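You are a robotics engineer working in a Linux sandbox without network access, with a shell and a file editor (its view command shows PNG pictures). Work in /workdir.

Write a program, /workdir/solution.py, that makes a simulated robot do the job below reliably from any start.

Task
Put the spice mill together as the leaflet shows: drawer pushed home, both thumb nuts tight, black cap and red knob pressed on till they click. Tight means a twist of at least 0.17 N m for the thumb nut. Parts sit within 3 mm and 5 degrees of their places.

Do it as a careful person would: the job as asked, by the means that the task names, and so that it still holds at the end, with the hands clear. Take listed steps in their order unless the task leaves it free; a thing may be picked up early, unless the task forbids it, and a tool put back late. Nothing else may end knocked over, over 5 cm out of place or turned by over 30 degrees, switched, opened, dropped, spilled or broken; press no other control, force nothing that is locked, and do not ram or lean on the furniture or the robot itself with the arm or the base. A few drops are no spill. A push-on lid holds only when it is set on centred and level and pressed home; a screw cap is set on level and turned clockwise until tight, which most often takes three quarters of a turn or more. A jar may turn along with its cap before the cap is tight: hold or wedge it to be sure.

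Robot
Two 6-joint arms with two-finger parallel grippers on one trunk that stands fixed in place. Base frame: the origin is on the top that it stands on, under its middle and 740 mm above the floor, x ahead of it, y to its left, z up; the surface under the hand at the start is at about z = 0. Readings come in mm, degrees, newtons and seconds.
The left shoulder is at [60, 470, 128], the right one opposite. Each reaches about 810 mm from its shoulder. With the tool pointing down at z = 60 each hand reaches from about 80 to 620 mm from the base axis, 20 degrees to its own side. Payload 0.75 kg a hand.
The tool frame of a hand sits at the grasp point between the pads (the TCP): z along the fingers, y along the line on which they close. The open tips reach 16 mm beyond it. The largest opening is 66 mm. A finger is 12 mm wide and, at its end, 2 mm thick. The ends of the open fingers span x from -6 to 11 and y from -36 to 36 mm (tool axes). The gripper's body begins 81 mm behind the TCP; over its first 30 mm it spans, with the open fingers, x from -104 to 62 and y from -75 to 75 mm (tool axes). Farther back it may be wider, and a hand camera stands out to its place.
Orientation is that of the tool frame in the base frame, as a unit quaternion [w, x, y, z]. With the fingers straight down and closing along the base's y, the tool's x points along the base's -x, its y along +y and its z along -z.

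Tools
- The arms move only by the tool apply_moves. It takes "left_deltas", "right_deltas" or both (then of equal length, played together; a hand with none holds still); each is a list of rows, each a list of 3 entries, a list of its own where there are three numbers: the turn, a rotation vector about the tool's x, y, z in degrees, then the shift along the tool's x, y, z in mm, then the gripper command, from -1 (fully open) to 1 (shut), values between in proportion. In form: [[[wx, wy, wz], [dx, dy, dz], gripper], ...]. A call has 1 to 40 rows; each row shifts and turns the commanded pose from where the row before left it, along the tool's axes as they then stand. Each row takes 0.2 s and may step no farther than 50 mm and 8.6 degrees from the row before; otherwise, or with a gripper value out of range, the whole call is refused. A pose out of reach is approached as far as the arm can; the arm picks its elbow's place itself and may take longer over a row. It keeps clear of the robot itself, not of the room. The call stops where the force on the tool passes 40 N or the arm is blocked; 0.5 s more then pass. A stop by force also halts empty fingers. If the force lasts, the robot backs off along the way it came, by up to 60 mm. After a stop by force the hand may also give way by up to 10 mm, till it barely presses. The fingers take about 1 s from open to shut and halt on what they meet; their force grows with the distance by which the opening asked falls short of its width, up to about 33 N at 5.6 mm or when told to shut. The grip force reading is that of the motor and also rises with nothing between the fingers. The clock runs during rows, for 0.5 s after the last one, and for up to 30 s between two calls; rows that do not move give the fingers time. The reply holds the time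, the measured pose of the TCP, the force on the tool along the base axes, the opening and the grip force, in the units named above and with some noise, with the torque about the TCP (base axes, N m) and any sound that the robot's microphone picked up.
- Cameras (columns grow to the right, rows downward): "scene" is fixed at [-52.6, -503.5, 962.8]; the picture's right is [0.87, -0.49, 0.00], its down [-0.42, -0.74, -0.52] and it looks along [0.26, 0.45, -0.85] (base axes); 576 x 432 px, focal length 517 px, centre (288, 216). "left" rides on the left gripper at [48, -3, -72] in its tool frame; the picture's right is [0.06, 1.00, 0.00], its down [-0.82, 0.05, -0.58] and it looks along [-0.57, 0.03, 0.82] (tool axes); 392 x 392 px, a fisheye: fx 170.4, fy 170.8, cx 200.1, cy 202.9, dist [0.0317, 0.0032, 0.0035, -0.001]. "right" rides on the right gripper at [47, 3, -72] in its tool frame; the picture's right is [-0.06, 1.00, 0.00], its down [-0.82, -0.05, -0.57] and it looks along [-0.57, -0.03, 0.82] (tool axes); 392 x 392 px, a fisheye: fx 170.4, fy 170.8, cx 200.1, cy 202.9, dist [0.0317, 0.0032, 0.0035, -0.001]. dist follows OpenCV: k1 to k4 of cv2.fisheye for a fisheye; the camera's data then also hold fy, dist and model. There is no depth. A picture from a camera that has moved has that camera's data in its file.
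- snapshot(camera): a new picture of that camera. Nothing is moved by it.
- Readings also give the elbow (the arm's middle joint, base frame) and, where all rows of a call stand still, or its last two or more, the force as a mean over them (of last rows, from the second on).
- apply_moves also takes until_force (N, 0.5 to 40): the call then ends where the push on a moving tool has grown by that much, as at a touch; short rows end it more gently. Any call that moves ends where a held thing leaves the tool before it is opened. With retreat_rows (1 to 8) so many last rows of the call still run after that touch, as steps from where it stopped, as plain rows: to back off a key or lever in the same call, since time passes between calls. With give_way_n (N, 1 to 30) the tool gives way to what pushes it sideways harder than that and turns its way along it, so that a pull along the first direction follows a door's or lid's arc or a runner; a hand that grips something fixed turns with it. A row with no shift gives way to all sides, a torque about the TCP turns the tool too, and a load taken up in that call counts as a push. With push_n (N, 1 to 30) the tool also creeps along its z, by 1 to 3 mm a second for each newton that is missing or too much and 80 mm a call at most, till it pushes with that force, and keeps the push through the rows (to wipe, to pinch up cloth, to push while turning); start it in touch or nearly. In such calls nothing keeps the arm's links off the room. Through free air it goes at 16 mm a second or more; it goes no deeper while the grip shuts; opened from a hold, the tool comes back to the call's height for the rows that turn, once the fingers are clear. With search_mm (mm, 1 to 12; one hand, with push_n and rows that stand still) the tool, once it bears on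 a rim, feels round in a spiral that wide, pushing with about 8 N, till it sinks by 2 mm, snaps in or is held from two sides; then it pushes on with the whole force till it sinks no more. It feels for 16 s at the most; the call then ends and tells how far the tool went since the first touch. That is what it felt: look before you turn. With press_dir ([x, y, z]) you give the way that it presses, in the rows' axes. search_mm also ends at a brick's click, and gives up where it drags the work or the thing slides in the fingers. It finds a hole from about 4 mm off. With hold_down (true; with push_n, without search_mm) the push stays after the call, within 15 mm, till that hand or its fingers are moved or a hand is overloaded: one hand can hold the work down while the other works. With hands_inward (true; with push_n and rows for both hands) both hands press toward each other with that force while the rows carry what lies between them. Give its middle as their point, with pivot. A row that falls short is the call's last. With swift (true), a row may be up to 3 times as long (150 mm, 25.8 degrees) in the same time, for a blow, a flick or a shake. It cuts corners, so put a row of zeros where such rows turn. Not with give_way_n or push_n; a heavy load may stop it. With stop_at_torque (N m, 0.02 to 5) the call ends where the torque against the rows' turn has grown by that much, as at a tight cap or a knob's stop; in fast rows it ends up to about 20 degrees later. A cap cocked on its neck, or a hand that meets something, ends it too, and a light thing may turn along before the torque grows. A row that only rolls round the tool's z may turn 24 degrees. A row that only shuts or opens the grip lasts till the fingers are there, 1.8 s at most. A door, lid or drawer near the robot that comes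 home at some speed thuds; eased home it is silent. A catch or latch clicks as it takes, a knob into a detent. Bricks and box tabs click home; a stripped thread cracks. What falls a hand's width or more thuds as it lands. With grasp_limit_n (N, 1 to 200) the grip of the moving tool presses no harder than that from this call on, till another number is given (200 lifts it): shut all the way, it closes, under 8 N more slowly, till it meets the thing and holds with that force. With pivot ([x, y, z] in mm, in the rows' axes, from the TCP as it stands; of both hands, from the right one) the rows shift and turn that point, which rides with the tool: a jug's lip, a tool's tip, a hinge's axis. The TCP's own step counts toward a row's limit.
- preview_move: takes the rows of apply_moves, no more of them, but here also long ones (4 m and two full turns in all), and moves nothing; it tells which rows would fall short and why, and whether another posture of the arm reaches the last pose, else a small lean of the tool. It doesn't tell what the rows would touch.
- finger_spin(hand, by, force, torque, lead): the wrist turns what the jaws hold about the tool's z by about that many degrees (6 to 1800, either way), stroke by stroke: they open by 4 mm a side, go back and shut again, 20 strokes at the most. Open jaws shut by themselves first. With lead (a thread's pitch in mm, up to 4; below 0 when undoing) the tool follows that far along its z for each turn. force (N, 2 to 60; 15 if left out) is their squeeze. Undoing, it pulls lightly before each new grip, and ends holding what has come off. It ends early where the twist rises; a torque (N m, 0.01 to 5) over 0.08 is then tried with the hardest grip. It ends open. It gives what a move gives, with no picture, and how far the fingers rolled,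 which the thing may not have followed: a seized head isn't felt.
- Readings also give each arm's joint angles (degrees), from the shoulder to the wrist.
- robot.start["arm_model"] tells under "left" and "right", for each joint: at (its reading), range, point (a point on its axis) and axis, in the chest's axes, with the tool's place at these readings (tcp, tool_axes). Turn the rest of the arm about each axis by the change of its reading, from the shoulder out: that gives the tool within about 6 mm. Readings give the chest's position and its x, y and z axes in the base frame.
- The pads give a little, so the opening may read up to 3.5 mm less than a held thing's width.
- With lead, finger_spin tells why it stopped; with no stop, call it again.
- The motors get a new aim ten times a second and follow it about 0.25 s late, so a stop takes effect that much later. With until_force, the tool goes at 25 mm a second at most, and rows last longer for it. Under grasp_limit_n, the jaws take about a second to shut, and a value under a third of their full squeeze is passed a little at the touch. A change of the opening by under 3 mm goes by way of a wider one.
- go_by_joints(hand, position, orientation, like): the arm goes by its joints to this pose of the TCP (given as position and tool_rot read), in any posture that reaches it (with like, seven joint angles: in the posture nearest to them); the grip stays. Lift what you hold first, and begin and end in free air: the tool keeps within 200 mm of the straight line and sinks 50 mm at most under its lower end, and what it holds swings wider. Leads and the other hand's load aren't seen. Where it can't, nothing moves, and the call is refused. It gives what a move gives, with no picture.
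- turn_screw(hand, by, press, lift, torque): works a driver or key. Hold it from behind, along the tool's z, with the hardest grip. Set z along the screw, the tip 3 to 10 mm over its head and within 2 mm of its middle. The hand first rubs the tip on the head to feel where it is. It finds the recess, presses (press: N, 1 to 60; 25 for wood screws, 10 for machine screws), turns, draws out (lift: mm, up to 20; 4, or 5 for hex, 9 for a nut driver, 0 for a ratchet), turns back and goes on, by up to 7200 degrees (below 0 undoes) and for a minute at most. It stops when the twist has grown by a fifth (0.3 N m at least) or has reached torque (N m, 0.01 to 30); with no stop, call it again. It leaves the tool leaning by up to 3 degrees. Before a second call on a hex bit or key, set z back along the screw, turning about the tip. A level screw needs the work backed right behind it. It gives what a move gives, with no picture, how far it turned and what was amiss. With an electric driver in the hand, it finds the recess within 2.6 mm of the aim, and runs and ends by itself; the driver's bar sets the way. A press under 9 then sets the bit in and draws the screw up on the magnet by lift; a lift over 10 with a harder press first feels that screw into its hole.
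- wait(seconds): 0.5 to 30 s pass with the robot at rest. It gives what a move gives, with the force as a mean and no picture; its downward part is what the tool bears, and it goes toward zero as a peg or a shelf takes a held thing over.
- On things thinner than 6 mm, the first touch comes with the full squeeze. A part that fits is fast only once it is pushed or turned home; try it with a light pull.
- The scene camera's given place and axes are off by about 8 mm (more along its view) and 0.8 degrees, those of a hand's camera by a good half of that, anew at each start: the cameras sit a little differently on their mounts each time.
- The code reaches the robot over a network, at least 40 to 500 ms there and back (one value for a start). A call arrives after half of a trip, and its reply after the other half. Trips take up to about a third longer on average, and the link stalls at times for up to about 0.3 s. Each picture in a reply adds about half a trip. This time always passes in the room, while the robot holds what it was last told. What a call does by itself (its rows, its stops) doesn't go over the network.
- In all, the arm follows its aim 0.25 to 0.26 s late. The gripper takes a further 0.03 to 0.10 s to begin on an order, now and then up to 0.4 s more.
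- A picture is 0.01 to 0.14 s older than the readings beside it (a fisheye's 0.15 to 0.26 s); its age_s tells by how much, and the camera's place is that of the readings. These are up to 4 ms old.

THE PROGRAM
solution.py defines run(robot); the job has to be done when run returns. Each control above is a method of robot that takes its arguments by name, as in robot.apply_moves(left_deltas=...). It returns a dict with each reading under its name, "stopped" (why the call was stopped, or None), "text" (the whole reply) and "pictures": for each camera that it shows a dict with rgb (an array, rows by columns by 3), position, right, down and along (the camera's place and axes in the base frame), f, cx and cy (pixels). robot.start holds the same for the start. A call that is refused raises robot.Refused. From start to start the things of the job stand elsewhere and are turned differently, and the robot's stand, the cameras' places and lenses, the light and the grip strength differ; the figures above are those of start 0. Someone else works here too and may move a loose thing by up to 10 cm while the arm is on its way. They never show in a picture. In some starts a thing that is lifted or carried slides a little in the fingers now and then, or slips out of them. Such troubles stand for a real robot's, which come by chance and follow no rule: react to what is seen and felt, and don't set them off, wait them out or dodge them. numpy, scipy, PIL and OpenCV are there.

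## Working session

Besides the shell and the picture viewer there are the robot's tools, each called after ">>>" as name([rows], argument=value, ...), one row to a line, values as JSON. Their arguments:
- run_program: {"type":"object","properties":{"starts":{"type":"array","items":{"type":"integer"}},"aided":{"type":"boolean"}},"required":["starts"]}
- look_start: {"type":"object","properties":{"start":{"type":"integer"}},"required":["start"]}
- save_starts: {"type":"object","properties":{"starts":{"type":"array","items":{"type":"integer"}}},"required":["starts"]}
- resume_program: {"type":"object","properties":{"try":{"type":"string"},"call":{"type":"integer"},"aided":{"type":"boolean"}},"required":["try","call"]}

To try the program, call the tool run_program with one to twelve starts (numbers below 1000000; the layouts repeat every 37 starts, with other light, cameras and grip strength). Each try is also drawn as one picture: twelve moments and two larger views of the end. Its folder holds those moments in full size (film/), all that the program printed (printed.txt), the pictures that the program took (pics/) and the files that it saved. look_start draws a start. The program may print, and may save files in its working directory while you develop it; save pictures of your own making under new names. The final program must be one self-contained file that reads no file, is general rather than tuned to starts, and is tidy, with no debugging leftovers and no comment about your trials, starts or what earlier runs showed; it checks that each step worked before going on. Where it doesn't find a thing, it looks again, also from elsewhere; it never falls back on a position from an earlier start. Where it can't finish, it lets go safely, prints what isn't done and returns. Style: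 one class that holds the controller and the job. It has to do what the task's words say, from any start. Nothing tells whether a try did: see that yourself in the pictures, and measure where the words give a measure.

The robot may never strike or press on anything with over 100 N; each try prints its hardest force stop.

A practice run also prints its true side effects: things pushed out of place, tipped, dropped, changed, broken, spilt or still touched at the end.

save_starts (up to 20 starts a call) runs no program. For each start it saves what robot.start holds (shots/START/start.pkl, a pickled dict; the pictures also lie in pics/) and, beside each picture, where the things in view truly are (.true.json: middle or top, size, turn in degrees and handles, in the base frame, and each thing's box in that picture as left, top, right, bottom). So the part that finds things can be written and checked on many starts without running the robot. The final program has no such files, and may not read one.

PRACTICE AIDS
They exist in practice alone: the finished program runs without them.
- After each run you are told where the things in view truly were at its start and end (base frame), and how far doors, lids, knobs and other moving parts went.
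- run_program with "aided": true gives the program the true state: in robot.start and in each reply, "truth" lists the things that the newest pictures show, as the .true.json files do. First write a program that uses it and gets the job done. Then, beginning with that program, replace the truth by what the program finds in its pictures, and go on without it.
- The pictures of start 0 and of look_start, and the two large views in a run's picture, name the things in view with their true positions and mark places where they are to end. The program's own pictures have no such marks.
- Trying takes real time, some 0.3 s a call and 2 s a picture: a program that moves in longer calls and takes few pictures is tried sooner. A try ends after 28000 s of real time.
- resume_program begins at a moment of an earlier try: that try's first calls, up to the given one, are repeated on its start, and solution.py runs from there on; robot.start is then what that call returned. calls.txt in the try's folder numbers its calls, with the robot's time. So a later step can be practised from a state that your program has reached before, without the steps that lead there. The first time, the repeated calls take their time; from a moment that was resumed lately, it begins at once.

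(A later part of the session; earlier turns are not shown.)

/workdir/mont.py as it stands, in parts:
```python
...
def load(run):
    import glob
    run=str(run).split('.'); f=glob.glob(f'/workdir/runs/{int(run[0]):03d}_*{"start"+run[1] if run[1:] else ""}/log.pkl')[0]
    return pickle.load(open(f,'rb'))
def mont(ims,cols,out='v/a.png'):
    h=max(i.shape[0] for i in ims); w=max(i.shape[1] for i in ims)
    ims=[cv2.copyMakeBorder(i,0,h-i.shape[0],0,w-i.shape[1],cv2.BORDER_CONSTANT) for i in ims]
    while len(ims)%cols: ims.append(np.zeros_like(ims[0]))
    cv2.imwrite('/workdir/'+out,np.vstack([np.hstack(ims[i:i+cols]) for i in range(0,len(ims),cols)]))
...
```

```bash
cd /workdir; cat src/x3.py src/x_base.py; cat m1.py mont.py tab.py; ls runs runs/*; python3 tab.py | head -60
```

```text
import time,pickle
class Logger:
    def __init__(s,robot):
        s.r=robot; s.start=robot.start; s.Refused=robot.Refused; s.calls=[]; s.log=[]; s.last=robot.start; s.tag=''
    def __getattr__(s,name):
        def call(**kw):
            t=time.time(); r=getattr(s.r,name)(**kw)
            lean={k:v for k,v in r.items() if k not in('pictures','truth')}
            s.calls.append((name,kw,lean,time.time()-t,s.tag))
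            if name=='snapshot': s.log.append(dict(cam=kw['camera'],tag=s.tag,pic=r['pictures'][kw['camera']],truth=r.get('truth'),read={k:v for k,v in s.last.items() if k not in('pictures','truth')},call=len(s.calls)))
            elif 't' in r: s.last=r
            return r
        return call
    def save(s): pickle.dump(dict(log=s.log,calls=s.calls,start=dict(s.start)),open('log.pkl','wb'))
def run(robot):
    t0=time.time(); print('wall',t0)
    lg=Logger(robot); x=X_(lg)
    T=robot.start['truth']; obs=[(shape([box(*[(-a/2,a/2) for a in t['size']],edges=False)],9),pose(t['centre'],rot(Z*t['yaw']))) for t in T if 'leaflet' not in t['name']]
    obs.append((shape([rod(55,0,600,edges=False)],9),pose()))
    lf=[t for t in T if 'leaflet' in t['name']][0]
    obs.append((shape([box((-210,210),(0,20),(0,300),edges=False)],9),pose([*lf['centre'][:2],0],rot(Z*lf['yaw']))@shift(0,-96)@turn(-27*X)))
    B=hand_balls(66)
    def clear(Tl):
        P=apply(Tl,B[:,:3]); return min([(P[:,2]-B[:,3]).min()]+[(-depth_in_shape(f,apply(inv(p),P))-B[:,3]).min() for f,p in obs])
    def ok(h,Tl):
        q=solve_arm(SH[h],Tl); return q is not None and 22<q[2]<165 and 12<q[4]<120 and -90<q[1]<66 and abs(q[5])<165 and abs(q[3])<80
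    def jmove(h,Tl):
        q0=solve_arm(SH[h],pose(*x.cmd[h])); q1=solve_arm(SH[h],Tl); n=1
        while 1:
            Ps=[arm_chain(SH[h],q0+(q1-q0)*k/n)[2] for k in range(n+1)]; D=[inv(a)@b for a,b in zip(Ps,Ps[1:])]
            if all(norm(d[:3,3])<48 and norm(rotvec(d))<8.4 for d in D): break
            n+=1
        return [[rotvec(d).tolist(),d[:3,3].tolist(),-1] for d in D],min(clear(p) for p in Ps)
    def go(h,Tl):
        A=pose(*x.cmd[h])
        for zz in (0,120,160,200,230):
            way=[p for p in (shift(z=max(0,zz-A[2,3]))@A,shift(z=max(0,zz-Tl[2,3]))@Tl) if zz]+[Tl]
            if not all(ok(h,p) for p in way): continue
            rows=[];c=99
            for p in way:
                r,cc=jmove(h,p); rows+=r; c=min(c,cc); x.cmd[h]=[p[:3,3],p[:3,:3]]
            if c>10:
                rows.append([[0,0,0],[0,0,0],-1])
                while rows:
                    x.r=lg.apply_moves(**{h+'_deltas':rows[:40]}); rows=rows[40:]
                if x.r['stopped']: print('STOP',x.r['stopped'])
                return True
            x.cmd[h]=[A[:3,3],A[:3,:3]]
        return False
    try:
        for h,names in (('right',['spacer collar','thumb nut','spindle cap','crank knob','mill crank']),('left',['copper hopper','burr spindle','ring burr','mill bridge','mill drawer'])):
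            for name in names:
                t=[t for t in T if t['name']==name and t['tilt']<20][0]; c=np.array(t['centre']); rad=heading(c-SH[h]); n=0; lg.tag=name
                views=[(0,0),(0,42),(-60,40),(60,40),(90,0)] if name in('mill crank','ring burr','mill drawer') else [(0,0),(0,45),(50,35)]
                if name=='burr spindle': views=[(0,48),(-40,45),(40,45),(0,0)]
                for dy,lean in views:
                    for dist in (95,110,125,140,160):
                        R=hand_rotation(rad+dy,lean); a=np.radians(20 if name!='burr spindle' else 35)
                        cc=c+[0,0,45 if name=='burr spindle' and lean<47 else 0]
                        Tl=pose(cc-R@(np.array([48,0,-72.])+dist*np.array([-np.sin(a),0,np.cos(a)])),R)
                        if ok(h,Tl) and clear(Tl)>14 and go(h,Tl): lg.snapshot(camera=h); n+=1; break
                print(name,n)
            go(h,pose([300,-450 if h=='right' else 450,230],hand_rotation(0)))
    finally:
        lg.save(); print('wall end',time.time(),time.time()-t0)
import numpy as np, pickle, time, cv2
from scipy.spatial.transform import Rotation as Rot
def rv(v): return Rot.from_rotvec(np.radians(v)).as_matrix()
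def unrv(R): return np.degrees(Rot.from_matrix(R).as_rotvec())
def Rz(a): return rv([0,0,a])
DOWN=np.diag([-1.,1,-1])
def tool(yaw=0,pitch=0,roll=0):
    # pitch>0: fingers lean forward (along heading)
    return Rz(yaw)@rv([0,-pitch,0])@rv([roll,0,0])@DOWN
def quat(q): return Rot.from_quat([q[1],q[2],q[3],q[0]]).as_matrix()
SH={'left':np.array([60,470,128.]),'right':np.array([60,-470,128.])}
class X_:
    def __init__(s,robot):
        s.robot=robot; s.r=robot.start; s.log=[]; s.truth=robot.start.get('truth')
        s.cmd={h:[np.array(s.r[h+'_position']),DOWN.copy()] for h in SH}
        s.g={h:-1. for h in SH}
    def pose(s,h): return np.array(s.r[h+'_position']),quat(s.r[h+'_tool_rot'])
    def rows(s,h,p,R,step=40,ang=8):
        p0,R0=s.cmd[h]; w=unrv(R0.T@R)
        n=max(1,int(np.ceil(max(np.linalg.norm(p-p0)/step,np.linalg.norm(w)/ang))))
        out=[];Rk=R0
        for k in range(n):
            out.append([list(w/n),list(Rk.T@(p-p0)/n),s.g[h]]); Rk=Rk@rv(w/n)
        return out
    def go(s,h,p,R=None,step=40,ang=8,settle=1,**kw):
        p=np.array(p,float); R=s.cmd[h][1] if R is None else R
        rows=s.rows(h,p,R,step,ang)+[[[0,0,0],[0,0,0],s.g[h]]]*settle
        while rows:
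            s.r=s.robot.apply_moves(**{h+'_deltas':[[[float(a) for a in r[0]],[float(a) for a in r[1]],float(r[2])] for r in rows[:40]]},**kw); rows=rows[40:]
            if s.r['stopped']: break
        s.cmd[h]=[p,R]
        pm,Rm=s.pose(h)
        print('go',h,p.round(1),'err',(pm-p).round(1),unrv(Rm@R.T).round(1),'F',s.r[h+'_wrist_force'],'q',s.r[h+'_joint angles'],s.r['stopped'] or '')
        if s.r['stopped'] or np.linalg.norm(pm-p)>20:
            print(s.extra()); s.cmd[h]=[pm,Rm]
        return s.r
    def extra(s):
        return {k:v for k,v in s.r.items() if not (k.startswith(('left_','right_','chest')) or k in('text','pictures','truth') or 'joints allow' in k)}
    def grip(s,h,w,**kw):
        s.g[h]=float(np.clip(1-w/33,-1,1))
        s.r=s.robot.apply_moves(**{h+'_deltas':[[[0,0,0],[0,0,0],s.g[h]]]},**kw)
        print('grip',h,w,s.r[h+'_width'],s.r[h+'_grasp_force'],s.extra())
    def snap(s,h,tag=''):
        r=s.robot.snapshot(camera=h); p=r['pictures'][h]
        s.log.append(dict(cam=h,tag=tag,pic=p,truth=r.get('truth'),read={k:v for k,v in s.r.items() if k not in('pictures','truth')},cmd={a:[b[0].copy(),b[1].copy()] for a,b in s.cmd.items()}))
        if r.get('truth'): s.truth=r['truth']
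        return p
    def save(s):
        pickle.dump(dict(log=s.log,start={k:v for k,v in s.robot.start.items()}),open('log.pkl','wb'))
    def thing(s,name,i=0):
        return [t for t in s.robot.start['truth'] if t['name']==name][i]
    def view(s,h,target,dist,yaw,pitch,tag=''):
        # put the target on the camera ray that passes 18 degrees above the fingers
        R=tool(yaw,pitch); a=np.radians(17)
        d=np.array([-np.sin(a),0,np.cos(a)])
        p=np.array(target,float)-R@(np.array([48,0,-72.])+dist*d)
        s.go(h,p,R,settle=2); s.snap(h,tag)
from dev import *
d=load(6)
par=dict(px=70,pf=-115,pb=60,ph=10,bx=54,by=50,bh=80,rx=25,rz=75,hr=18,post=43,pr=6,pz=126,sr=3,sz=148,br=8,bi=4,bz=62,slot=31,sloth=48,lx=36,l0=56,l1=72)
def build(p):
    p=Record(**p)
    S=[box((-p.px,p.px),(p.pf,p.pb),(0,p.ph)),box((-p.bx,p.bx),(-p.by,p.by),(p.ph,p.bh)),
       box((-p.lx,p.lx),(-p.by-.05,-p.by),(p.l0,p.l1)),
       box((-p.rx,p.rx),(-p.rx,p.rx),(p.rz,p.bh),cut=True),rod(p.hr,p.sloth,p.rz,cut=True),box((-p.slot,p.slot),(-p.by,p.by-6),(p.ph,p.sloth),cut=True),
       lathe([(p.bz-8,p.br),(p.bz,p.br)]),rod(p.bi,p.bz-6,p.bz,cut=True)]
    for s in(-1,1): S+=[rod(p.pr,p.bh,p.pz,at=(s*p.post,0)),rod(p.sr,p.pz,p.sz,at=(s*p.post,0))]
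    return shape(S,4.03)
if __name__=='__main__':
    form=build(par); W=pose([286,80,0],rot(Z*94))@shift(0,27.5)
    views=[];pl=[]
    for l in d['log'][12:27]:
        v=prepare(l['pic']); rough_fingers(v,66); p=inv(cam_of(l['pic']))@W
        p=coarse(v,form,p,(8,8,8,2,2,2),blur=3); p,f=refine(v,form,p); print(round(f.score,2),end=' ')
        views.append(v);pl.append(p)
    free=[k for k in par if k not in('px','sz')]
    for r in (5,4,3,2,1.5): par,pl=ba(views,pl,build,par,free,reach=r,psig=4)
    form=build(par); pickle.dump((par,pl),open('m1.pkl','wb'))
    mont([draw(views[i],[(form,pl[i])],size=590) for i in (1,3,6,9,13,14)],3)
import sys,pickle,cv2,numpy as np
def load(run):
    import glob
    run=str(run).split('.'); f=glob.glob(f'/workdir/runs/{int(run[0]):03d}_*{"start"+run[1] if run[1:] else ""}/log.pkl')[0]
    return pickle.load(open(f,'rb'))
def mont(ims,cols,out='v/a.png'):
    h=max(i.shape[0] for i in ims); w=max(i.shape[1] for i in ims)
    ims=[cv2.copyMakeBorder(i,0,h-i.shape[0],0,w-i.shape[1],cv2.BORDER_CONSTANT) for i in ims]
    while len(ims)%cols: ims.append(np.zeros_like(ims[0]))
    cv2.imwrite('/workdir/'+out,np.vstack([np.hstack(ims[i:i+cols]) for i in range(0,len(ims),cols)]))
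if __name__=='__main__':
    d=load(sys.argv[1]); idx=eval(sys.argv[2]); sc=float(sys.argv[3]); cols=int(sys.argv[4])
    crop=eval(sys.argv[5]) if len(sys.argv)>5 else None
    ims=[]
    for i in idx:
        im=d['log'][i]['pic']['rgb'][:,:,::-1]
        if crop: im=im[crop[1]:crop[3],crop[0]:crop[2]]
        im=cv2.resize(im,None,fx=sc,fy=sc,interpolation=cv2.INTER_CUBIC)
        cv2.putText(im,f"{i} {d['log'][i]['tag']}",(3,14),0,0.5,(0,255,255),1); ims.append(im)
    mont(ims,cols)
import json,pickle,collections
import numpy as np
rows=collections.defaultdict(list)
for s in range(40):
    T={}
    for c in ['scene','left','right']:
        d=json.load(open(f'shots/{s}/pics/000_{c}.true.json'))
        for t in d['things']:
            T[(t['name'],tuple(t['centre']))]=t
    for k,t in T.items():
        rows[t['name']].append((s,t['centre'],t['yaw'],t['tilt'],t['size']))
for n,r in rows.items():
    print(n,len(r), set(tuple(x[4]) for x in r))
    print('  '+' '.join(f"{s}:({c[0]:.0f},{c[1]:.0f},{c[2]:.0f};{y:.0f}{'' if not t else ' T%d'%t})" for s,c,y,t,_ in r))
for s in range(0,40,3):
    d=pickle.load(open(f'shots/{s}/start.pkl','rb'))
    print(s,d['left_position'],d['right_position'],d['chest position'],d['pictures']['scene']['position'],d['pictures']['scene']['f'],d['pictures']['left']['f'],d['pictures']['right']['f'],d['arm_model']['left']['point'][0])
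runs:
003_start4
004_start0
005_start0
006_start1
007_start14
007_start28

runs/003_start4:
pics

runs/004_start0:
calls.txt
film
film.png
pics
printed.txt
solution.py

runs/005_start0:
calls.txt
film
film.png
log.pkl
pics
printed.txt
solution.py

runs/006_start1:
calls.txt
film
film.png
log.pkl
pics
printed.txt
solution.py

runs/007_start14:
calls.txt
film
film.png
log.pkl
pics
printed.txt
solution.py

runs/007_start28:
calls.txt
film
film.png
log.pkl
pics
printed.txt
solution.py
spice mill body 40 {(140.0, 175.0, 148.0)}
  0:(285,80,74;-90) 1:(286,80,74;94) 2:(359,20,74;43) 3:(335,35,74;151) 4:(360,-44,74;-166) 5:(200,102,74;81) 6:(268,10,74;-10) 7:(263,-43,74;49) 8:(324,14,74;-100) 9:(397,42,74;-87) 10:(331,18,74;179) 11:(350,7,74;-65) 12:(310,118,74;87) 13:(288,-14,74;144) 14:(328,-38,74;-106) 15:(306,-10,74;-12) 16:(232,82,74;-96) 17:(227,12,74;-14) 18:(348,145,74;-94) 19:(295,62,74;-91) 20:(392,140,74;-101) 21:(264,-76,74;-101) 22:(294,51,74;-73) 23:(364,22,74;-108) 24:(356,46,74;156) 25:(207,-14,74;-102) 26:(386,89,74;95) 27:(230,57,74;-55) 28:(228,44,74;-90) 29:(277,33,74;-11) 30:(329,57,74;-58) 31:(315,58,74;162) 32:(360,9,74;177) 33:(343,65,74;144) 34:(321,54,74;-105) 35:(277,57,74;-160) 36:(261,32,74;150) 37:(285,80,74;-90) 38:(286,80,74;94) 39:(359,20,74;43)
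mill drawer 40 {(59.0, 111.0, 36.0)}
  0:(398,452,35;-89) 1:(138,248,26;-143 T18) 2:(228,265,34;69 T16) 3:(205,299,35;-117) 4:(190,139,26;-69 T13) 5:(202,270,35;-76) 6:(304,167,18;93) 7:(190,188,31;149 T17) 8:(290,182,30;-42 T15) 9:(231,181,35;-174) 10:(212,182,29;-158 T27) 11:(225,165,18;88) 12:(242,274,35;26) 13:(254,419,33;-144 T18) 14:(143,254,28;71 T10) 15:(472,376,32;129 T18) 16:(153,254,35;120) 17:(262,190,18;59) 18:(255,469,35;-88) 19:(262,224,30;-138 T12) 20:(200,6,18;-118) 21:(303,122,29;42 T13) 22:(267,353,35;15) 23:(203,227,30;130 T12) 24:(223,267,28;-30 T14) 25:(316,162,29;98 T25) 26:(297,250,35;-90) 27:(237,225,27;91 T20) 28:(212,260,35;142) 29:(145,236,26;-170 T17) 30:(275,287,35;-1) 31:(290,466,29;0 T12) 32:(137,246,27;-125 T20) 33:(368,225,28;93 T22) 34:(225,282,35;-152) 35:(192,275,31;-125 T16) 36:(274,356,35;-12) 37:(398,452,35;-89) 38:(138,248,26;-143 T18) 39:(228,264,34;69 T16)
ring burr 40 {(48.0, 48.0, 26.0)}
  0:(203,471,30;139) 1:(297,216,13;-125) 2:(244,437,21;-156 T31) 3:(493,428,13;-117) 4:(236,413,17;99 T15) 5:(208,445,30;-117) 6:(178,347,13;-34) 7:(428,67,13;-22) 8:(437,166,13;113) 9:(391,472,13;1) 10:(206,309,21;50 T30) 11:(207,445,17;-56 T15) 12:(273,507,17;133 T15) 13:(211,196,17;-20 T15) 14:(459,296,13;43) 15:(362,167,30;141) 16:(269,210,13;115) 17:(388,442,13;105) 18:(183,244,13;97) 19:(131,245,13;104) 20:(212,504,17;59 T15) 21:(501,300,13;101) 22:(456,172,13;18) 23:(321,206,30;-100) 24:(188,432,13;167) 25:(449,414,17;-34 T15) 26:(186,247,13;47) 27:(76,326,13;28) 28:(235,456,17;50 T15) 29:(362,521,13;82) 30:(238,459,13;3) 31:(176,386,13;7) 32:(289,203,13;37) 33:(411,468,30;41) 34:(195,425,17;-126 T15) 35:(493,390,13;180) 36:(182,419,13;4) 37:(203,471,30;139) 38:(297,216,13;-125) 39:(244,436,21;-156 T31)
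burr spindle 40 {(26.0, 26.0, 121.0)}
  0:(365,300,67;-90) 1:(365,300,67;-90) 2:(421,241,67;-100) 3:(350,216,67;-95) 4:(416,189,67;-95) 5:(384,286,67;-90) 6:(415,250,67;-90) 7:(393,180,67;-97) 8:(415,250,67;-90) 9:(401,230,67;-87) 10:(415,239,67;-90) 11:(415,250,67;-90) 12:(370,293,67;-93) 13:(420,221,67;-90) 14:(366,222,67;-99) 15:(442,192,67;-84) 16:(315,300,67;-90) 17:(315,300,67;-90) 18:(415,300,67;-90) 19:(379,283,67;-97) 20:(415,300,67;-90) 21:(415,200,67;-90) 22:(415,250,67;-90) 23:(415,200,67;-90) 24:(442,247,67;-87) 25:(413,242,67;-82) 26:(415,250,67;-90) 27:(315,300,67;-90) 28:(394,240,67;-92) 29:(365,300,67;-90) 30:(415,242,67;-87) 31:(415,250,67;-90) 32:(365,300,67;-90) 33:(406,297,67;-89) 34:(407,246,67;-89) 35:(398,297,67;-95) 36:(415,213,67;-91) 37:(365,300,67;-90) 38:(365,300,67;-90) 39:(421,241,67;-100)
copper hopper 40 {(58.0, 58.0, 46.0)}
  0:(393,205,23;-131) 1:(404,440,40;-131) 2:(469,318,40;115) 3:(228,449,23;-2) 4:(309,118,23;152) 5:(431,494,30;-15 T24) 6:(440,166,23;-178) 7:(479,352,30;-116 T24) 8:(449,330,40;164) 9:(486,340,26;100 T78) 10:(337,231,40;138) 11:(196,358,23;166) 12:(127,271,23;-146) 13:(202,324,27;51 T78) 14:(294,101,23;105) 15:(214,282,23;-71) 16:(392,414,27;102 T78) 17:(217,518,23;-98) 18:(480,497,23;-13) 19:(361,503,30;-6 T23) 20:(395,531,23;92) 21:(198,354,23;76) 22:(491,406,23;-58) 23:(262,427,23;-57) 24:(350,476,23;91) 25:(396,319,40;100) 26:(294,355,40;-14) 27:(327,522,23;-60) 28:(414,126,23;60) 29:(339,202,23;73) 30:(468,451,23;163) 31:(238,253,40;-92) 32:(200,471,40;-53) 33:(219,350,40;104) 34:(501,378,23;156) 35:(388,519,23;47) 36:(489,360,23;154) 37:(393,205,23;-131) 38:(404,440,40;-131) 39:(469,318,40;115)
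mill bridge 40 {(108.0, 22.0, 8.0)}
  0:(305,413,29;-90) 1:(305,413,29;-90) 2:(381,363,29;-100) 3:(300,334,29;-95) 4:(367,307,29;-95) 5:(325,399,29;-90) 6:(355,363,29;-90) 7:(347,299,29;-97) 8:(355,363,29;-90) 9:(335,339,29;-87) 10:(354,352,29;-90) 11:(355,363,29;-90) 12:(316,409,29;-93) 13:(359,333,29;-90) 14:(324,342,29;-99) 15:(371,298,29;-84) 16:(255,413,29;-90) 17:(255,413,29;-90) 18:(355,413,29;-90) 19:(333,402,29;-97) 20:(355,413,29;-90) 21:(355,313,29;-90) 22:(355,363,29;-90) 23:(355,313,29;-90) 24:(375,356,29;-87) 25:(338,346,29;-82) 26:(355,363,29;-90) 27:(255,413,29;-90) 28:(339,355,29;-92) 29:(305,413,29;-90) 30:(350,352,29;-87) 31:(355,363,29;-90) 32:(305,413,29;-90) 33:(345,409,29;-89) 34:(345,358,29;-89) 35:(347,414,29;-95) 36:(357,327,29;-91) 37:(305,413,29;-90) 38:(305,413,29;-90) 39:(381,363,29;-100)
spacer collar 40 {(18.0, 18.0, 18.0)}
  0:(334,-34,9;-78) 1:(324,-323,19;37) 2:(278,-388,19;-121) 3:(180,-135,9;-168) 4:(292,-290,19;51) 5:(355,-207,19;140) 6:(474,-119,9;177) 7:(472,-428,9;3) 8:(419,-298,19;-118) 9:(219,-366,9;-164) 10:(465,-294,9;-52) 11:(305,-128,9;-146) 12:(223,-227,9;150) 13:(483,-134,9;-23) 14:(424,-389,9;13) 15:(318,-432,9;90) 16:(194,-277,19;-31) 17:(275,-354,9;147) 18:(197,-177,9;69) 19:(239,-193,19;-160) 20:(338,-87,9;158) 21:(228,-278,9;134) 22:(281,-149,9;108) 23:(463,-405,8;-86 T90) 24:(452,-222,9;119) 25:(389,-219,19;-14) 26:(238,-137,9;80) 27:(107,-171,9;-95) 28:(457,-74,9;169) 29:(291,-361,9;175) 30:(258,-119,9;-101) 31:(263,-129,9;105) 32:(411,-330,9;-81) 33:(184,86,9;-77) 34:(476,-323,9;73) 35:(488,-173,9;152) 36:(160,-264,9;-87) 37:(334,-34,9;-78) 38:(324,-323,19;37) 39:(278,-388,19;-121)
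mill crank 39 {(90.0, 21.0, 21.0)}
  0:(187,-205,21;46) 1:(407,-194,11;81) 2:(303,-125,11;-178) 3:(444,-324,17;-22 T9) 4:(444,-425,17;162 T9) 5:(296,-104,11;-21) 6:(290,-194,21;-103) 7:(351,-321,21;-166) 8:(196,-133,11;-79) 9:(354,-100,11;-90) 10:(349,-402,11;151) 11:(245,-403,11;-32) 12:(358,-314,21;52) 13:(407,-356,18;-107 T11) 14:(144,-75,11;-166) 16:(150,-139,21;178) 17:(371,1,11;-79) 18:(381,-145,21;-33) 19:(164,-209,11;-143) 20:(409,-322,11;34) 21:(311,-418,16;-128 T8) 22:(343,-407,11;-180) 23:(223,-84,11;90) 24:(226,-321,11;-114) 25:(406,-100,11;-93) 26:(311,-172,17;-9 T28) 27:(316,-124,21;-100) 28:(336,-253,21;105) 29:(357,-282,21;-151) 30:(460,-164,16;-106 T15) 31:(366,-323,21;-12) 32:(164,-123,11;81) 33:(471,-351,11;-133) 34:(201,-187,11;10) 35:(211,-228,11;36) 36:(440,-109,11;131) 37:(187,-205,21;46) 38:(407,-194,11;81) 39:(303,-125,11;-178)
thumb nut 80 {(25.0, 25.0, 14.0)}
  0:(148,27,7;-177) 0:(210,-335,7;-109) 1:(246,-276,17;-117) 1:(431,-288,7;-7) 2:(445,-383,7;18) 2:(450,-332,7;102) 3:(336,-221,17;-152) 3:(272,-390,7;-161) 4:(320,-187,7;-147) 4:(471,-313,7;-81) 5:(398,-334,7;-22) 5:(420,-279,12;101 T90) 6:(467,-199,7;-145) 6:(340,-420,7;24) 7:(326,-267,17;-103) 7:(505,-263,7;-16) 8:(231,-354,7;-115) 8:(214,-232,7;59) 9:(192,-225,7;13) 9:(448,-371,7;-144) 10:(449,-139,7;164) 10:(326,-120,12;-166 T90) 11:(267,-250,17;19) 11:(325,-418,7;-163) 12:(284,-72,7;33) 12:(134,-47,7;108) 13:(428,-164,7;-20) 13:(242,-388,7;94) 14:(378,-302,12;-43 T64) 14:(429,-316,7;20) 15:(235,-439,7;50) 15:(204,-266,12;52 T66) 16:(368,-37,7;-133) 16:(290,-32,7;69) 17:(89,-13,7;-176) 17:(233,-250,17;148) 18:(486,-188,7;34) 18:(209,21,7;-106) 19:(128,131,7;-34) 19:(343,-358,7;-97 T180) 20:(206,-118,7;147) 20:(453,-236,7;-163) 21:(477,-105,7;-178) 21:(455,-263,7;-138) 22:(226,-338,7;-167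) 22:(307,-109,7;104) 23:(375,-134,7;104) 23:(220,-276,7;83) 24:(209,-224,7;22) 24:(309,-386,7;99) 25:(252,-166,11;143 T54) 25:(448,-92,7;-21) 26:(243,-286,7;51) 26:(337,-378,17;-49) 27:(359,-304,7;-124) 27:(262,-350,7;-110) 28:(205,-232,17;-154) 28:(305,-347,17;34) 29:(163,58,7;91) 29:(444,-203,7;152) 30:(179,57,7;-135) 30:(477,-56,7;-158) 31:(208,-111,7;155) 31:(345,-383,7;-79) 32:(238,60,7;-113) 32:(310,-335,7;179) 33:(350,-164,17;133) 33:(369,-89,7;-167) 34:(208,-250,7;-36) 34:(485,-231,7;67) 35:(467,58,7;-28) 35:(442,-331,7;177) 36:(184,-171,7;24) 36:(429,-196,12;-153 T60) 37:(148,27,7;-177) 37:(210,-335,7;-109) 38:(246,-276,17;-117) 38:(431,-288,7;-7) 39:(445,-383,7;17) 39:(450,-332,7;102)
spindle cap 40 {(16.0, 16.0, 16.0)}
  0:(381,-36,8;-38) 1:(163,-231,8;120) 2:(172,-158,8;-88) 3:(312,-133,8;-166) 4:(289,-338,18;-99) 5:(178,-229,8;110) 6:(380,-111,8;80) 7:(465,-277,8;3) 8:(457,-230,8;125) 9:(210,-145,8;-103) 10:(198,2,8;162) 11:(448,-223,8;-101) 12:(228,-77,8;-103) 13:(436,-232,8;-91) 14:(324,-234,18;-144) 15:(276,-369,18;-66) 16:(239,-189,18;172) 17:(237,-357,8;146) 18:(272,-190,18;-53) 19:(234,-77,8;-58) 20:(394,-8,8;63) 21:(383,-427,8;-38) 22:(465,-291,8;-10) 23:(323,-422,18;179) 24:(179,37,8;52) 25:(324,-409,8;168) 26:(172,-5,8;150) 27:(246,-91,8;-82) 28:(422,-343,8;15) 29:(266,-161,18;-166) 30:(204,-321,8;-93) 31:(314,-120,8;-22) 32:(257,14,8;48) 33:(300,-90,8;-89) 34:(447,-393,8;127) 35:(445,-164,8;115) 36:(484,-291,8;-125) 37:(381,-36,8;-38) 38:(163,-231,8;121) 39:(172,-158,8;-88)
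crank knob 40 {(25.0, 24.0, 36.0)}
  0:(415,-173,18;-148) 1:(169,-151,18;-22) 2:(142,-224,11;-140 T82) 3:(200,-175,18;9) 4:(217,-196,18;-25) 5:(186,-344,18;149) 6:(433,-342,18;-149) 7:(221,-282,18;-147) 8:(278,-437,18;178) 9:(225,-306,18;72) 10:(142,-246,18;-70) 11:(292,-300,28;13) 12:(105,-182,18;-91) 13:(203,-211,18;-12) 14:(154,-183,18;103) 15:(429,-232,18;-169) 16:(338,-131,18;44) 17:(297,-148,28;-158) 18:(463,29,18;29) 19:(432,41,18;24) 20:(389,-423,18;-122) 21:(219,-374,18;153) 22:(83,-180,18;126) 23:(204,-393,18;-47) 24:(475,-374,18;-93) 25:(181,-248,18;66) 26:(350,-95,18;133) 27:(115,-263,18;-88) 28:(419,-121,18;-123) 29:(184,-363,18;-128) 30:(394,-98,18;130) 31:(439,-86,18;1) 32:(163,-206,18;-168) 33:(238,-153,18;-102) 34:(308,-262,28;54) 35:(212,-85,18;52) 36:(247,-394,18;-143) 37:(415,-173,18;-148) 38:(169,-150,18;-22) 39:(142,-225,11;-140 T82)
spice mill leaflet 38 {(420.0, 193.0, 265.0)}
  0:(557,169,133;-91) 1:(541,92,133;-85) 2:(609,7,133;-89) 3:(595,123,133;-87) 4:(616,-22,133;-90) 5:(548,88,133;-89) 6:(617,144,133;-89) 7:(581,3,133;-87) 8:(612,-3,133;-87) 9:(618,117,133;-90) 10:(606,37,133;-87) 11:(592,-46,133;-90) 12:(537,131,133;-91) 13:(610,17,133;-90) 14:(556,34,133;-91) 16:(514,59,133;-89) 17:(513,99,133;-90) 18:(609,123,133;-89) 19:(565,77,133;-89) 20:(619,122,133;-90) 21:(615,-18,133;-90) 22:(611,6,133;-91) 23:(591,-4,133;-88) 24:(607,-80,133;-87) 25:(602,-17,133;-85) 26:(605,17,133;-86) 27:(488,130,133;-89) 28:(602,35,133;-92) 29:(540,49,133;-85) 30:(605,30,133;-90) 31:(590,67,133;-91) 33:(573,151,133;-87) 34:(608,99,133;-90) 35:(606,79,133;-91) 36:(606,-8,133;-93) 37:(557,169,133;-91) 38:(541,93,133;-85) 39:(609,7,133;-89)
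mill works board 39 {(240.0, 230.0, 24.0)}
  0:(290,370,12;-90) 1:(290,370,12;-90) 2:(359,323,12;-100) 3:(281,293,12;-95) 4:(348,266,12;-95) 5:(310,356,12;-90) 6:(340,320,12;-90) 7:(327,258,12;-97) 8:(340,320,12;-90) 9:(322,296,12;-87) 10:(339,309,12;-90) 11:(340,320,12;-90) 12:(299,366,12;-93) 13:(345,290,12;-90) 14:(302,302,12;-99) 15:(360,253,12;-84) 16:(240,370,12;-90) 17:(240,370,12;-90) 18:(340,370,12;-90) 19:(312,361,12;-97) 20:(340,370,12;-90) 21:(340,270,12;-90) 22:(340,320,12;-90) 23:(340,270,12;-90) 24:(363,312,12;-87) 25:(329,301,12;-82) 26:(340,320,12;-90) 27:(240,370,12;-90) 28:(322,313,12;-92) 29:(290,370,12;-90) 30:(337,308,12;-87) 31:(340,320,12;-90) 33:(330,366,12;-89) 34:(331,315,12;-89) 35:(329,373,12;-95) 36:(341,284,12;-91) 37:(290,370,12;-90) 38:(290,370,12;-90) 39:(359,323,12;-100)
mill crank board 40 {(200.0, 160.0, 10.0)}
  0:(266,-180,5;-98) 1:(292,-225,5;-90) 2:(299,-292,5;-103) 3:(340,-260,5;-90) 4:(340,-310,5;-90) 5:(320,-229,5;-83) 6:(314,-250,5;-84) 7:(339,-326,5;-88) 8:(340,-260,5;-90) 9:(340,-260,5;-90) 10:(319,-243,5;-83) 11:(340,-260,5;-90) 12:(345,-232,5;-86) 13:(335,-247,5;-87) 14:(292,-260,5;-91) 15:(296,-296,5;-82) 16:(197,-209,5;-125) 17:(240,-210,5;-90) 18:(344,-191,5;-88) 19:(299,-227,5;-85) 20:(298,-233,5;-87) 21:(355,-288,5;-94) 22:(341,-261,5;-92) 23:(356,-354,5;-87) 24:(340,-260,5;-90) 25:(340,-260,5;-90) 26:(342,-280,5;-90) 27:(240,-210,5;-90) 28:(285,-255,5;-77) 29:(290,-210,5;-90) 30:(371,-272,5;-85) 31:(340,-260,5;-90) 32:(306,-204,5;-89) 33:(361,-233,5;-91) 34:(340,-260,5;-90) 35:(332,-210,5;-91) 36:(341,-244,5;-90) 37:(266,-180,5;-98) 38:(292,-225,5;-90) 39:(299,-292,5;-103)
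shipping label 3 {(76.0, 114.0, 0.0)}
  15:(245,570,75;-90) 18:(245,670,75;-90) 32:(195,670,75;-90)
label feeder 2 {(120.0, 118.0, 75.0)}
  15:(271,570,38;-90) 32:(221,670,38;-90)
marmalade jar 2 {(51.0, 50.0, 52.0)}
  15:(120,625,26;-90) 32:(70,725,26;-90)
0 [301.9, 184.4, 242.1] [395.7, -470.0, 234.7] [0.0, -0.1, 128.2] [ -52.6 -503.5  962.8] 517.0 170.4 170.4 [60.0, 470.0, -48.0]
3 [347.1, 62.2, 240.9] [331.0, -254.9, 263.7] [0.0, 0.0, 128.0] [  -6.2  -37.  1118.3] 546.0 170.4 170.4 [60.0, 470.0, -48.0]
6 [335.8, 107.1, 241.5] [294.5, -195.7, 298.6] [-0.0, -0.1, 127.8] [ -54.2   72.9 1046.4] 499.3 170.4 170.4 [60.0, 470.0, -48.0]
9 [348.3, 53.2, 240.6] [281.6, -213.7, 313.6] [-0.0, -0.0, 127.9] [  57.6  227.3 1130.5] 441.1 170.4 170.4 [60.0, 470.0, -48.0]
12 [309.0, 170.5, 242.9] [348.6, -56.5, 241.7] [0.0, -0.1, 128.0] [-372.5 -545.   700.2] 593.5 170.4 170.4 [60.0, 470.0, -48.0]
15 [300.6, 470.0, 317.9] [285.7, -208.6, 321.8] [0.1, -0.1, 128.1] [4.0000e-01 1.2820e+02 1.1651e+03] 454.4 170.4 170.4 [60.0, 470.0, -48.0]
18 [393.4, 321.4, 242.7] [288.6, -15.7, 241.5] [0.1, 0.1, 128.0] [  64.1  127.3 1115.2] 560.7 170.4 170.4 [60.0, 470.0, -48.0]
21 [349.3, 50.3, 241.6] [339.2, -243.5, 243.8] [-0.2, -0.0, 127.9] [  92.7 -873.7  500.9] 583.9 170.4 170.4 [60.0, 470.0, -48.0]
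24 [335.8, 106.6, 241.9] [305.3, -178.2, 242.8] [-0.0, 0.2, 128.0] [  96.3 -459.9  974.1] 469.5 170.4 170.4 [60.0, 470.0, -48.0]
27 [324.2, 138.6, 242.3] [309.7, -169.5, 242.7] [0.0, -0.0, 128.2] [-215.5  -86.1 1079.3] 593.5 170.4 170.4 [60.0, 470.0, -48.0]
30 [306.2, 175.8, 243.0] [283.5, -55.7, 282.8] [0.1, -0.1, 128.1] [  64.8  351.7 1043.9] 555.9 170.4 170.4 [60.0, 470.0, -48.0]
33 [336.1, 248.1, 243.1] [351.1, -43.2, 235.1] [0.1, 0.1, 128.0] [-327.7  616.3  815.9] 593.5 170.4 170.4 [60.0, 470.0, -48.0]
36 [341.1, 89.4, 241.4] [304.6, -179.4, 263.2] [-0.1, 0.2, 128.0] [  91.5  256.8 1067.7] 536.3 170.4 170.4 [60.0, 470.0, -48.0]
39 [348.9, 49.8, 240.9] [304.2, -179.2, 243.3] [0.2, 0.0, 128.0] [-127.1  -63.9 1428.7] 593.5 170.4 170.4 [60.0, 470.0, -48.0]
```

View /workdir/start0/pics/000_scene.png

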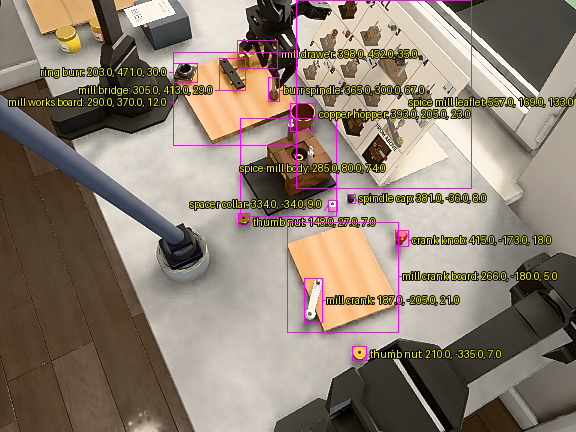

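```bash
cd /workdir; python3 -c "
from mont import *
for r in ('7.14','7.28'):
    d=load(r); print([(i,l['tag']) for i,l in enumerate(d['log'])])
"; python3 mont.py 7.28 "range(0,15)" 1.5 5 "(70,20,330,240)"; cp v/a.png v/b.png;  python3 mont.py 7.14 "range(0,15)" 1.5 5 "(70,20,330,240)"
```

```text
[(0, 'spacer collar'), (1, 'spacer collar'), (2, 'thumb nut'), (3, 'thumb nut'), (4, 'spindle cap'), (5, 'spindle cap'), (6, 'crank knob'), (7, 'crank knob'), (8, 'copper hopper'), (9, 'burr spindle'), (10, 'burr spindle'), (11, 'burr spindle'), (12, 'ring burr'), (13, 'ring burr'), (14, 'ring burr'), (15, 'mill bridge'), (16, 'mill bridge'), (17, 'mill drawer'), (18, 'mill drawer'), (19, 'mill drawer'), (20, 'mill drawer')]
[(0, 'spacer collar'), (1, 'spacer collar'), (2, 'thumb nut'), (3, 'thumb nut'), (4, 'spindle cap'), (5, 'spindle cap'), (6, 'crank knob'), (7, 'crank knob'), (8, 'mill crank'), (9, 'mill crank'), (10, 'mill crank'), (11, 'mill crank'), (12, 'copper hopper'), (13, 'burr spindle'), (14, 'burr spindle'), (15, 'burr spindle'), (16, 'ring burr'), (17, 'ring burr'), (18, 'ring burr'), (19, 'ring burr'), (20, 'mill bridge'), (21, 'mill bridge'), (22, 'mill drawer'), (23, 'mill drawer'), (24, 'mill drawer'), (25, 'mill drawer')]
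```

View /workdir/v/a.png

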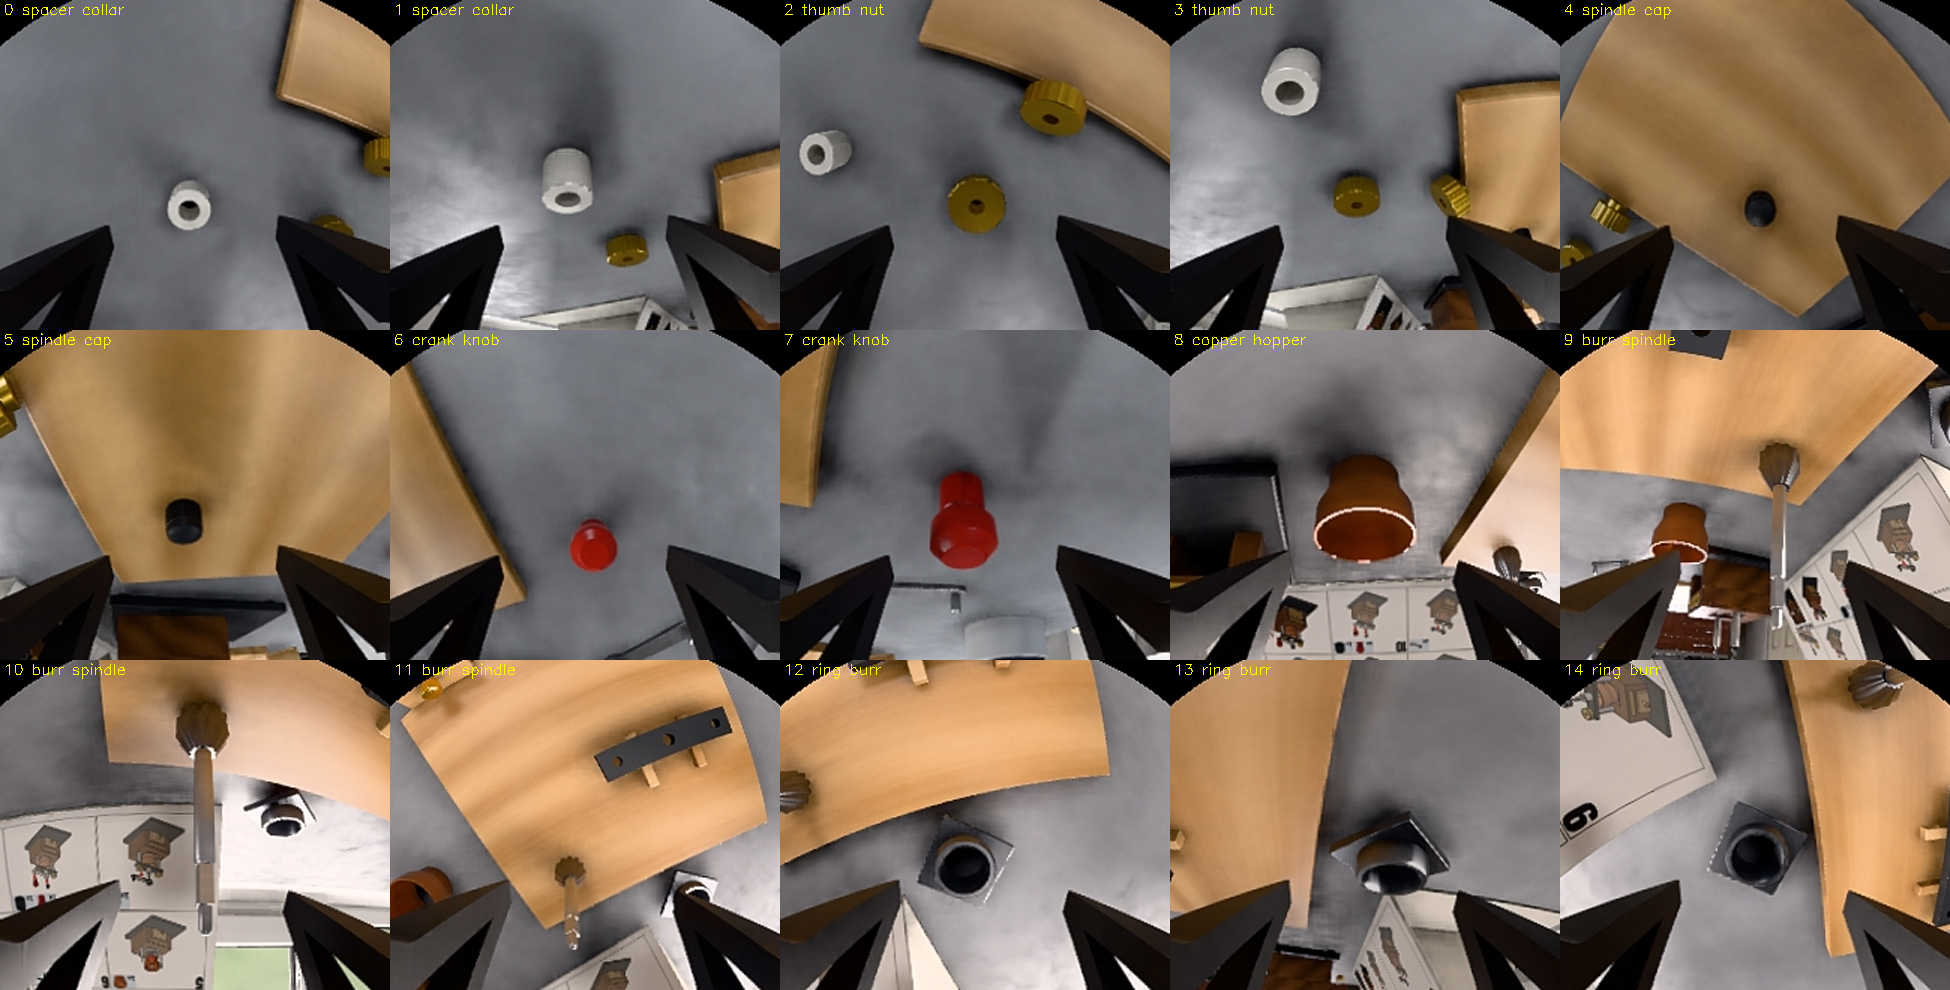

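```bash
cd /workdir; cat > z.py <<'E'
import sys
from mont import *
# z.py cols size run:idx:x:y:half ...
ims=[];C={}
for a in sys.argv[3:]:
    r,i,x,y,h=a.split(':'); x,y,h=int(x),int(y),int(h)
    d=C.setdefault(r,None) or load(r); C[r]=d
    im=cv2.copyMakeBorder(d['log'][int(i)]['pic']['rgb'][:,:,::-1],200,200,200,200,0)[y+200-h:y+200+h,x+200-h:x+200+h]
    im=(255*(im/255.)**0.7).astype(np.uint8)
    im=cv2.resize(im,(int(sys.argv[2]),)*2,interpolation=cv2.INTER_CUBIC); cv2.putText(im,a,(3,14),0,.5,(0,255,255)); ims.append(im)
mont(ims,int(sys.argv[1]))
E
python3 z.py 4 440 7.14:4:100:165:25 7.14:2:250:92:30 7.14:5:192:147:25 7.14:7:193:147:40 7.14:8:199:139:45 7.14:10:205:70:35 7.14:10:205:170:40 7.14:13:217:148:48
```

```text
(no output)
```

View /workdir/v/a.png

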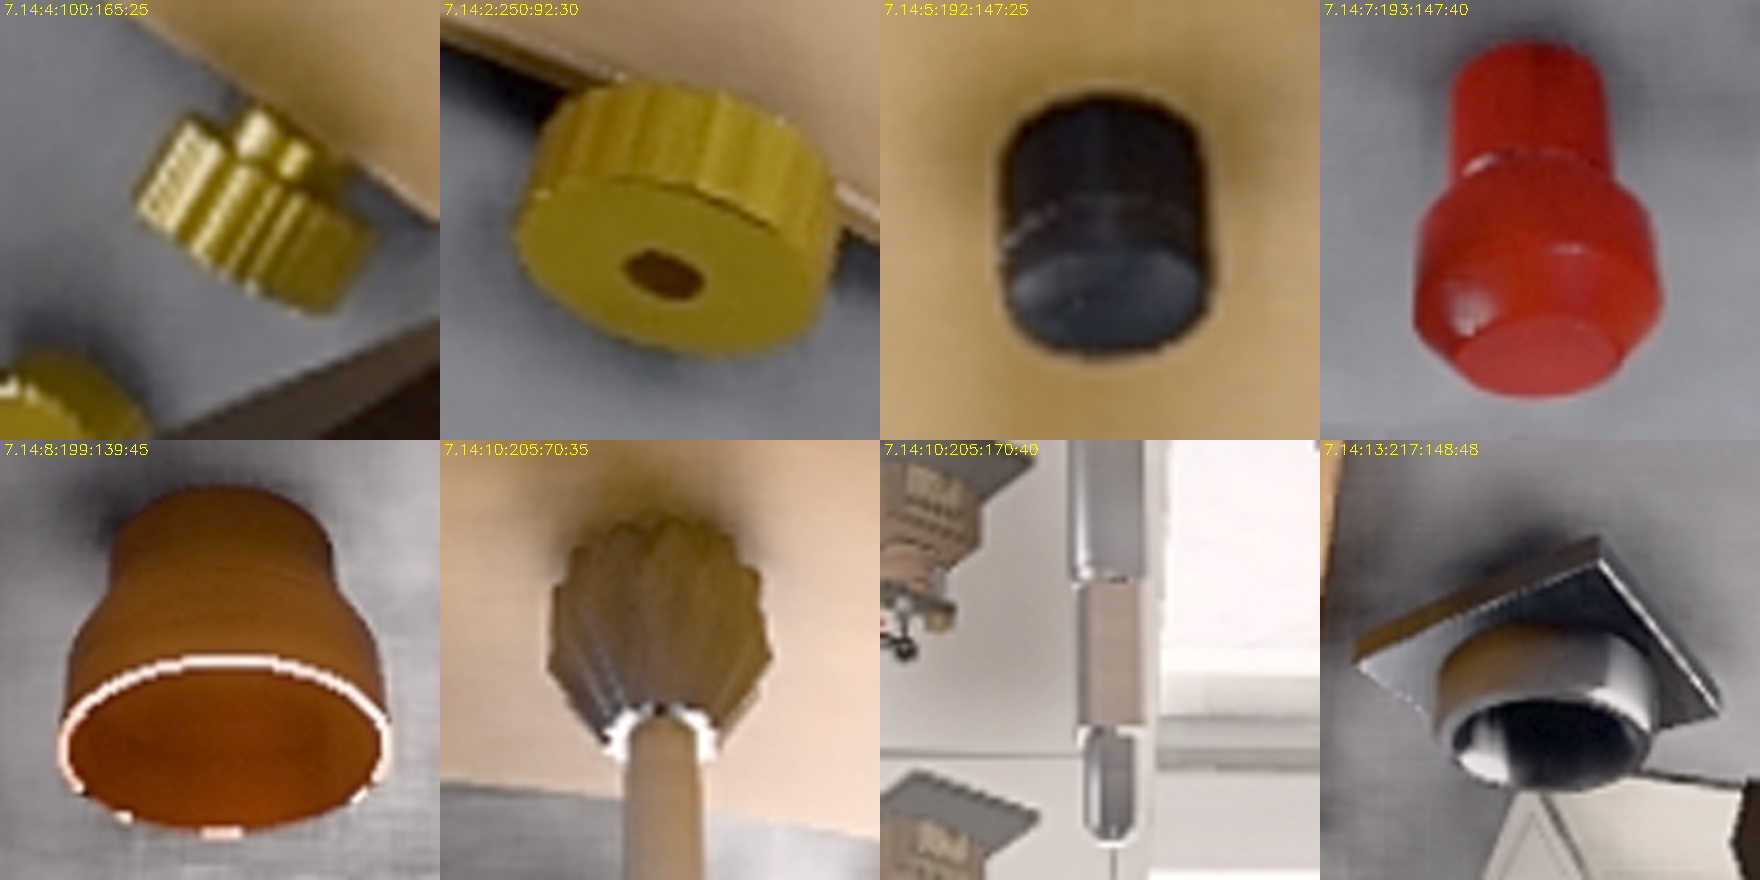

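```bash
cd /workdir; python3 mont.py 7.28 "[8,9,10,11,12,13,14,16,17,18,19,21,22,23,24]" 1.4 5 "(70,20,330,240)"; cp v/a.png v/b.png
```

```text
(no output)
```

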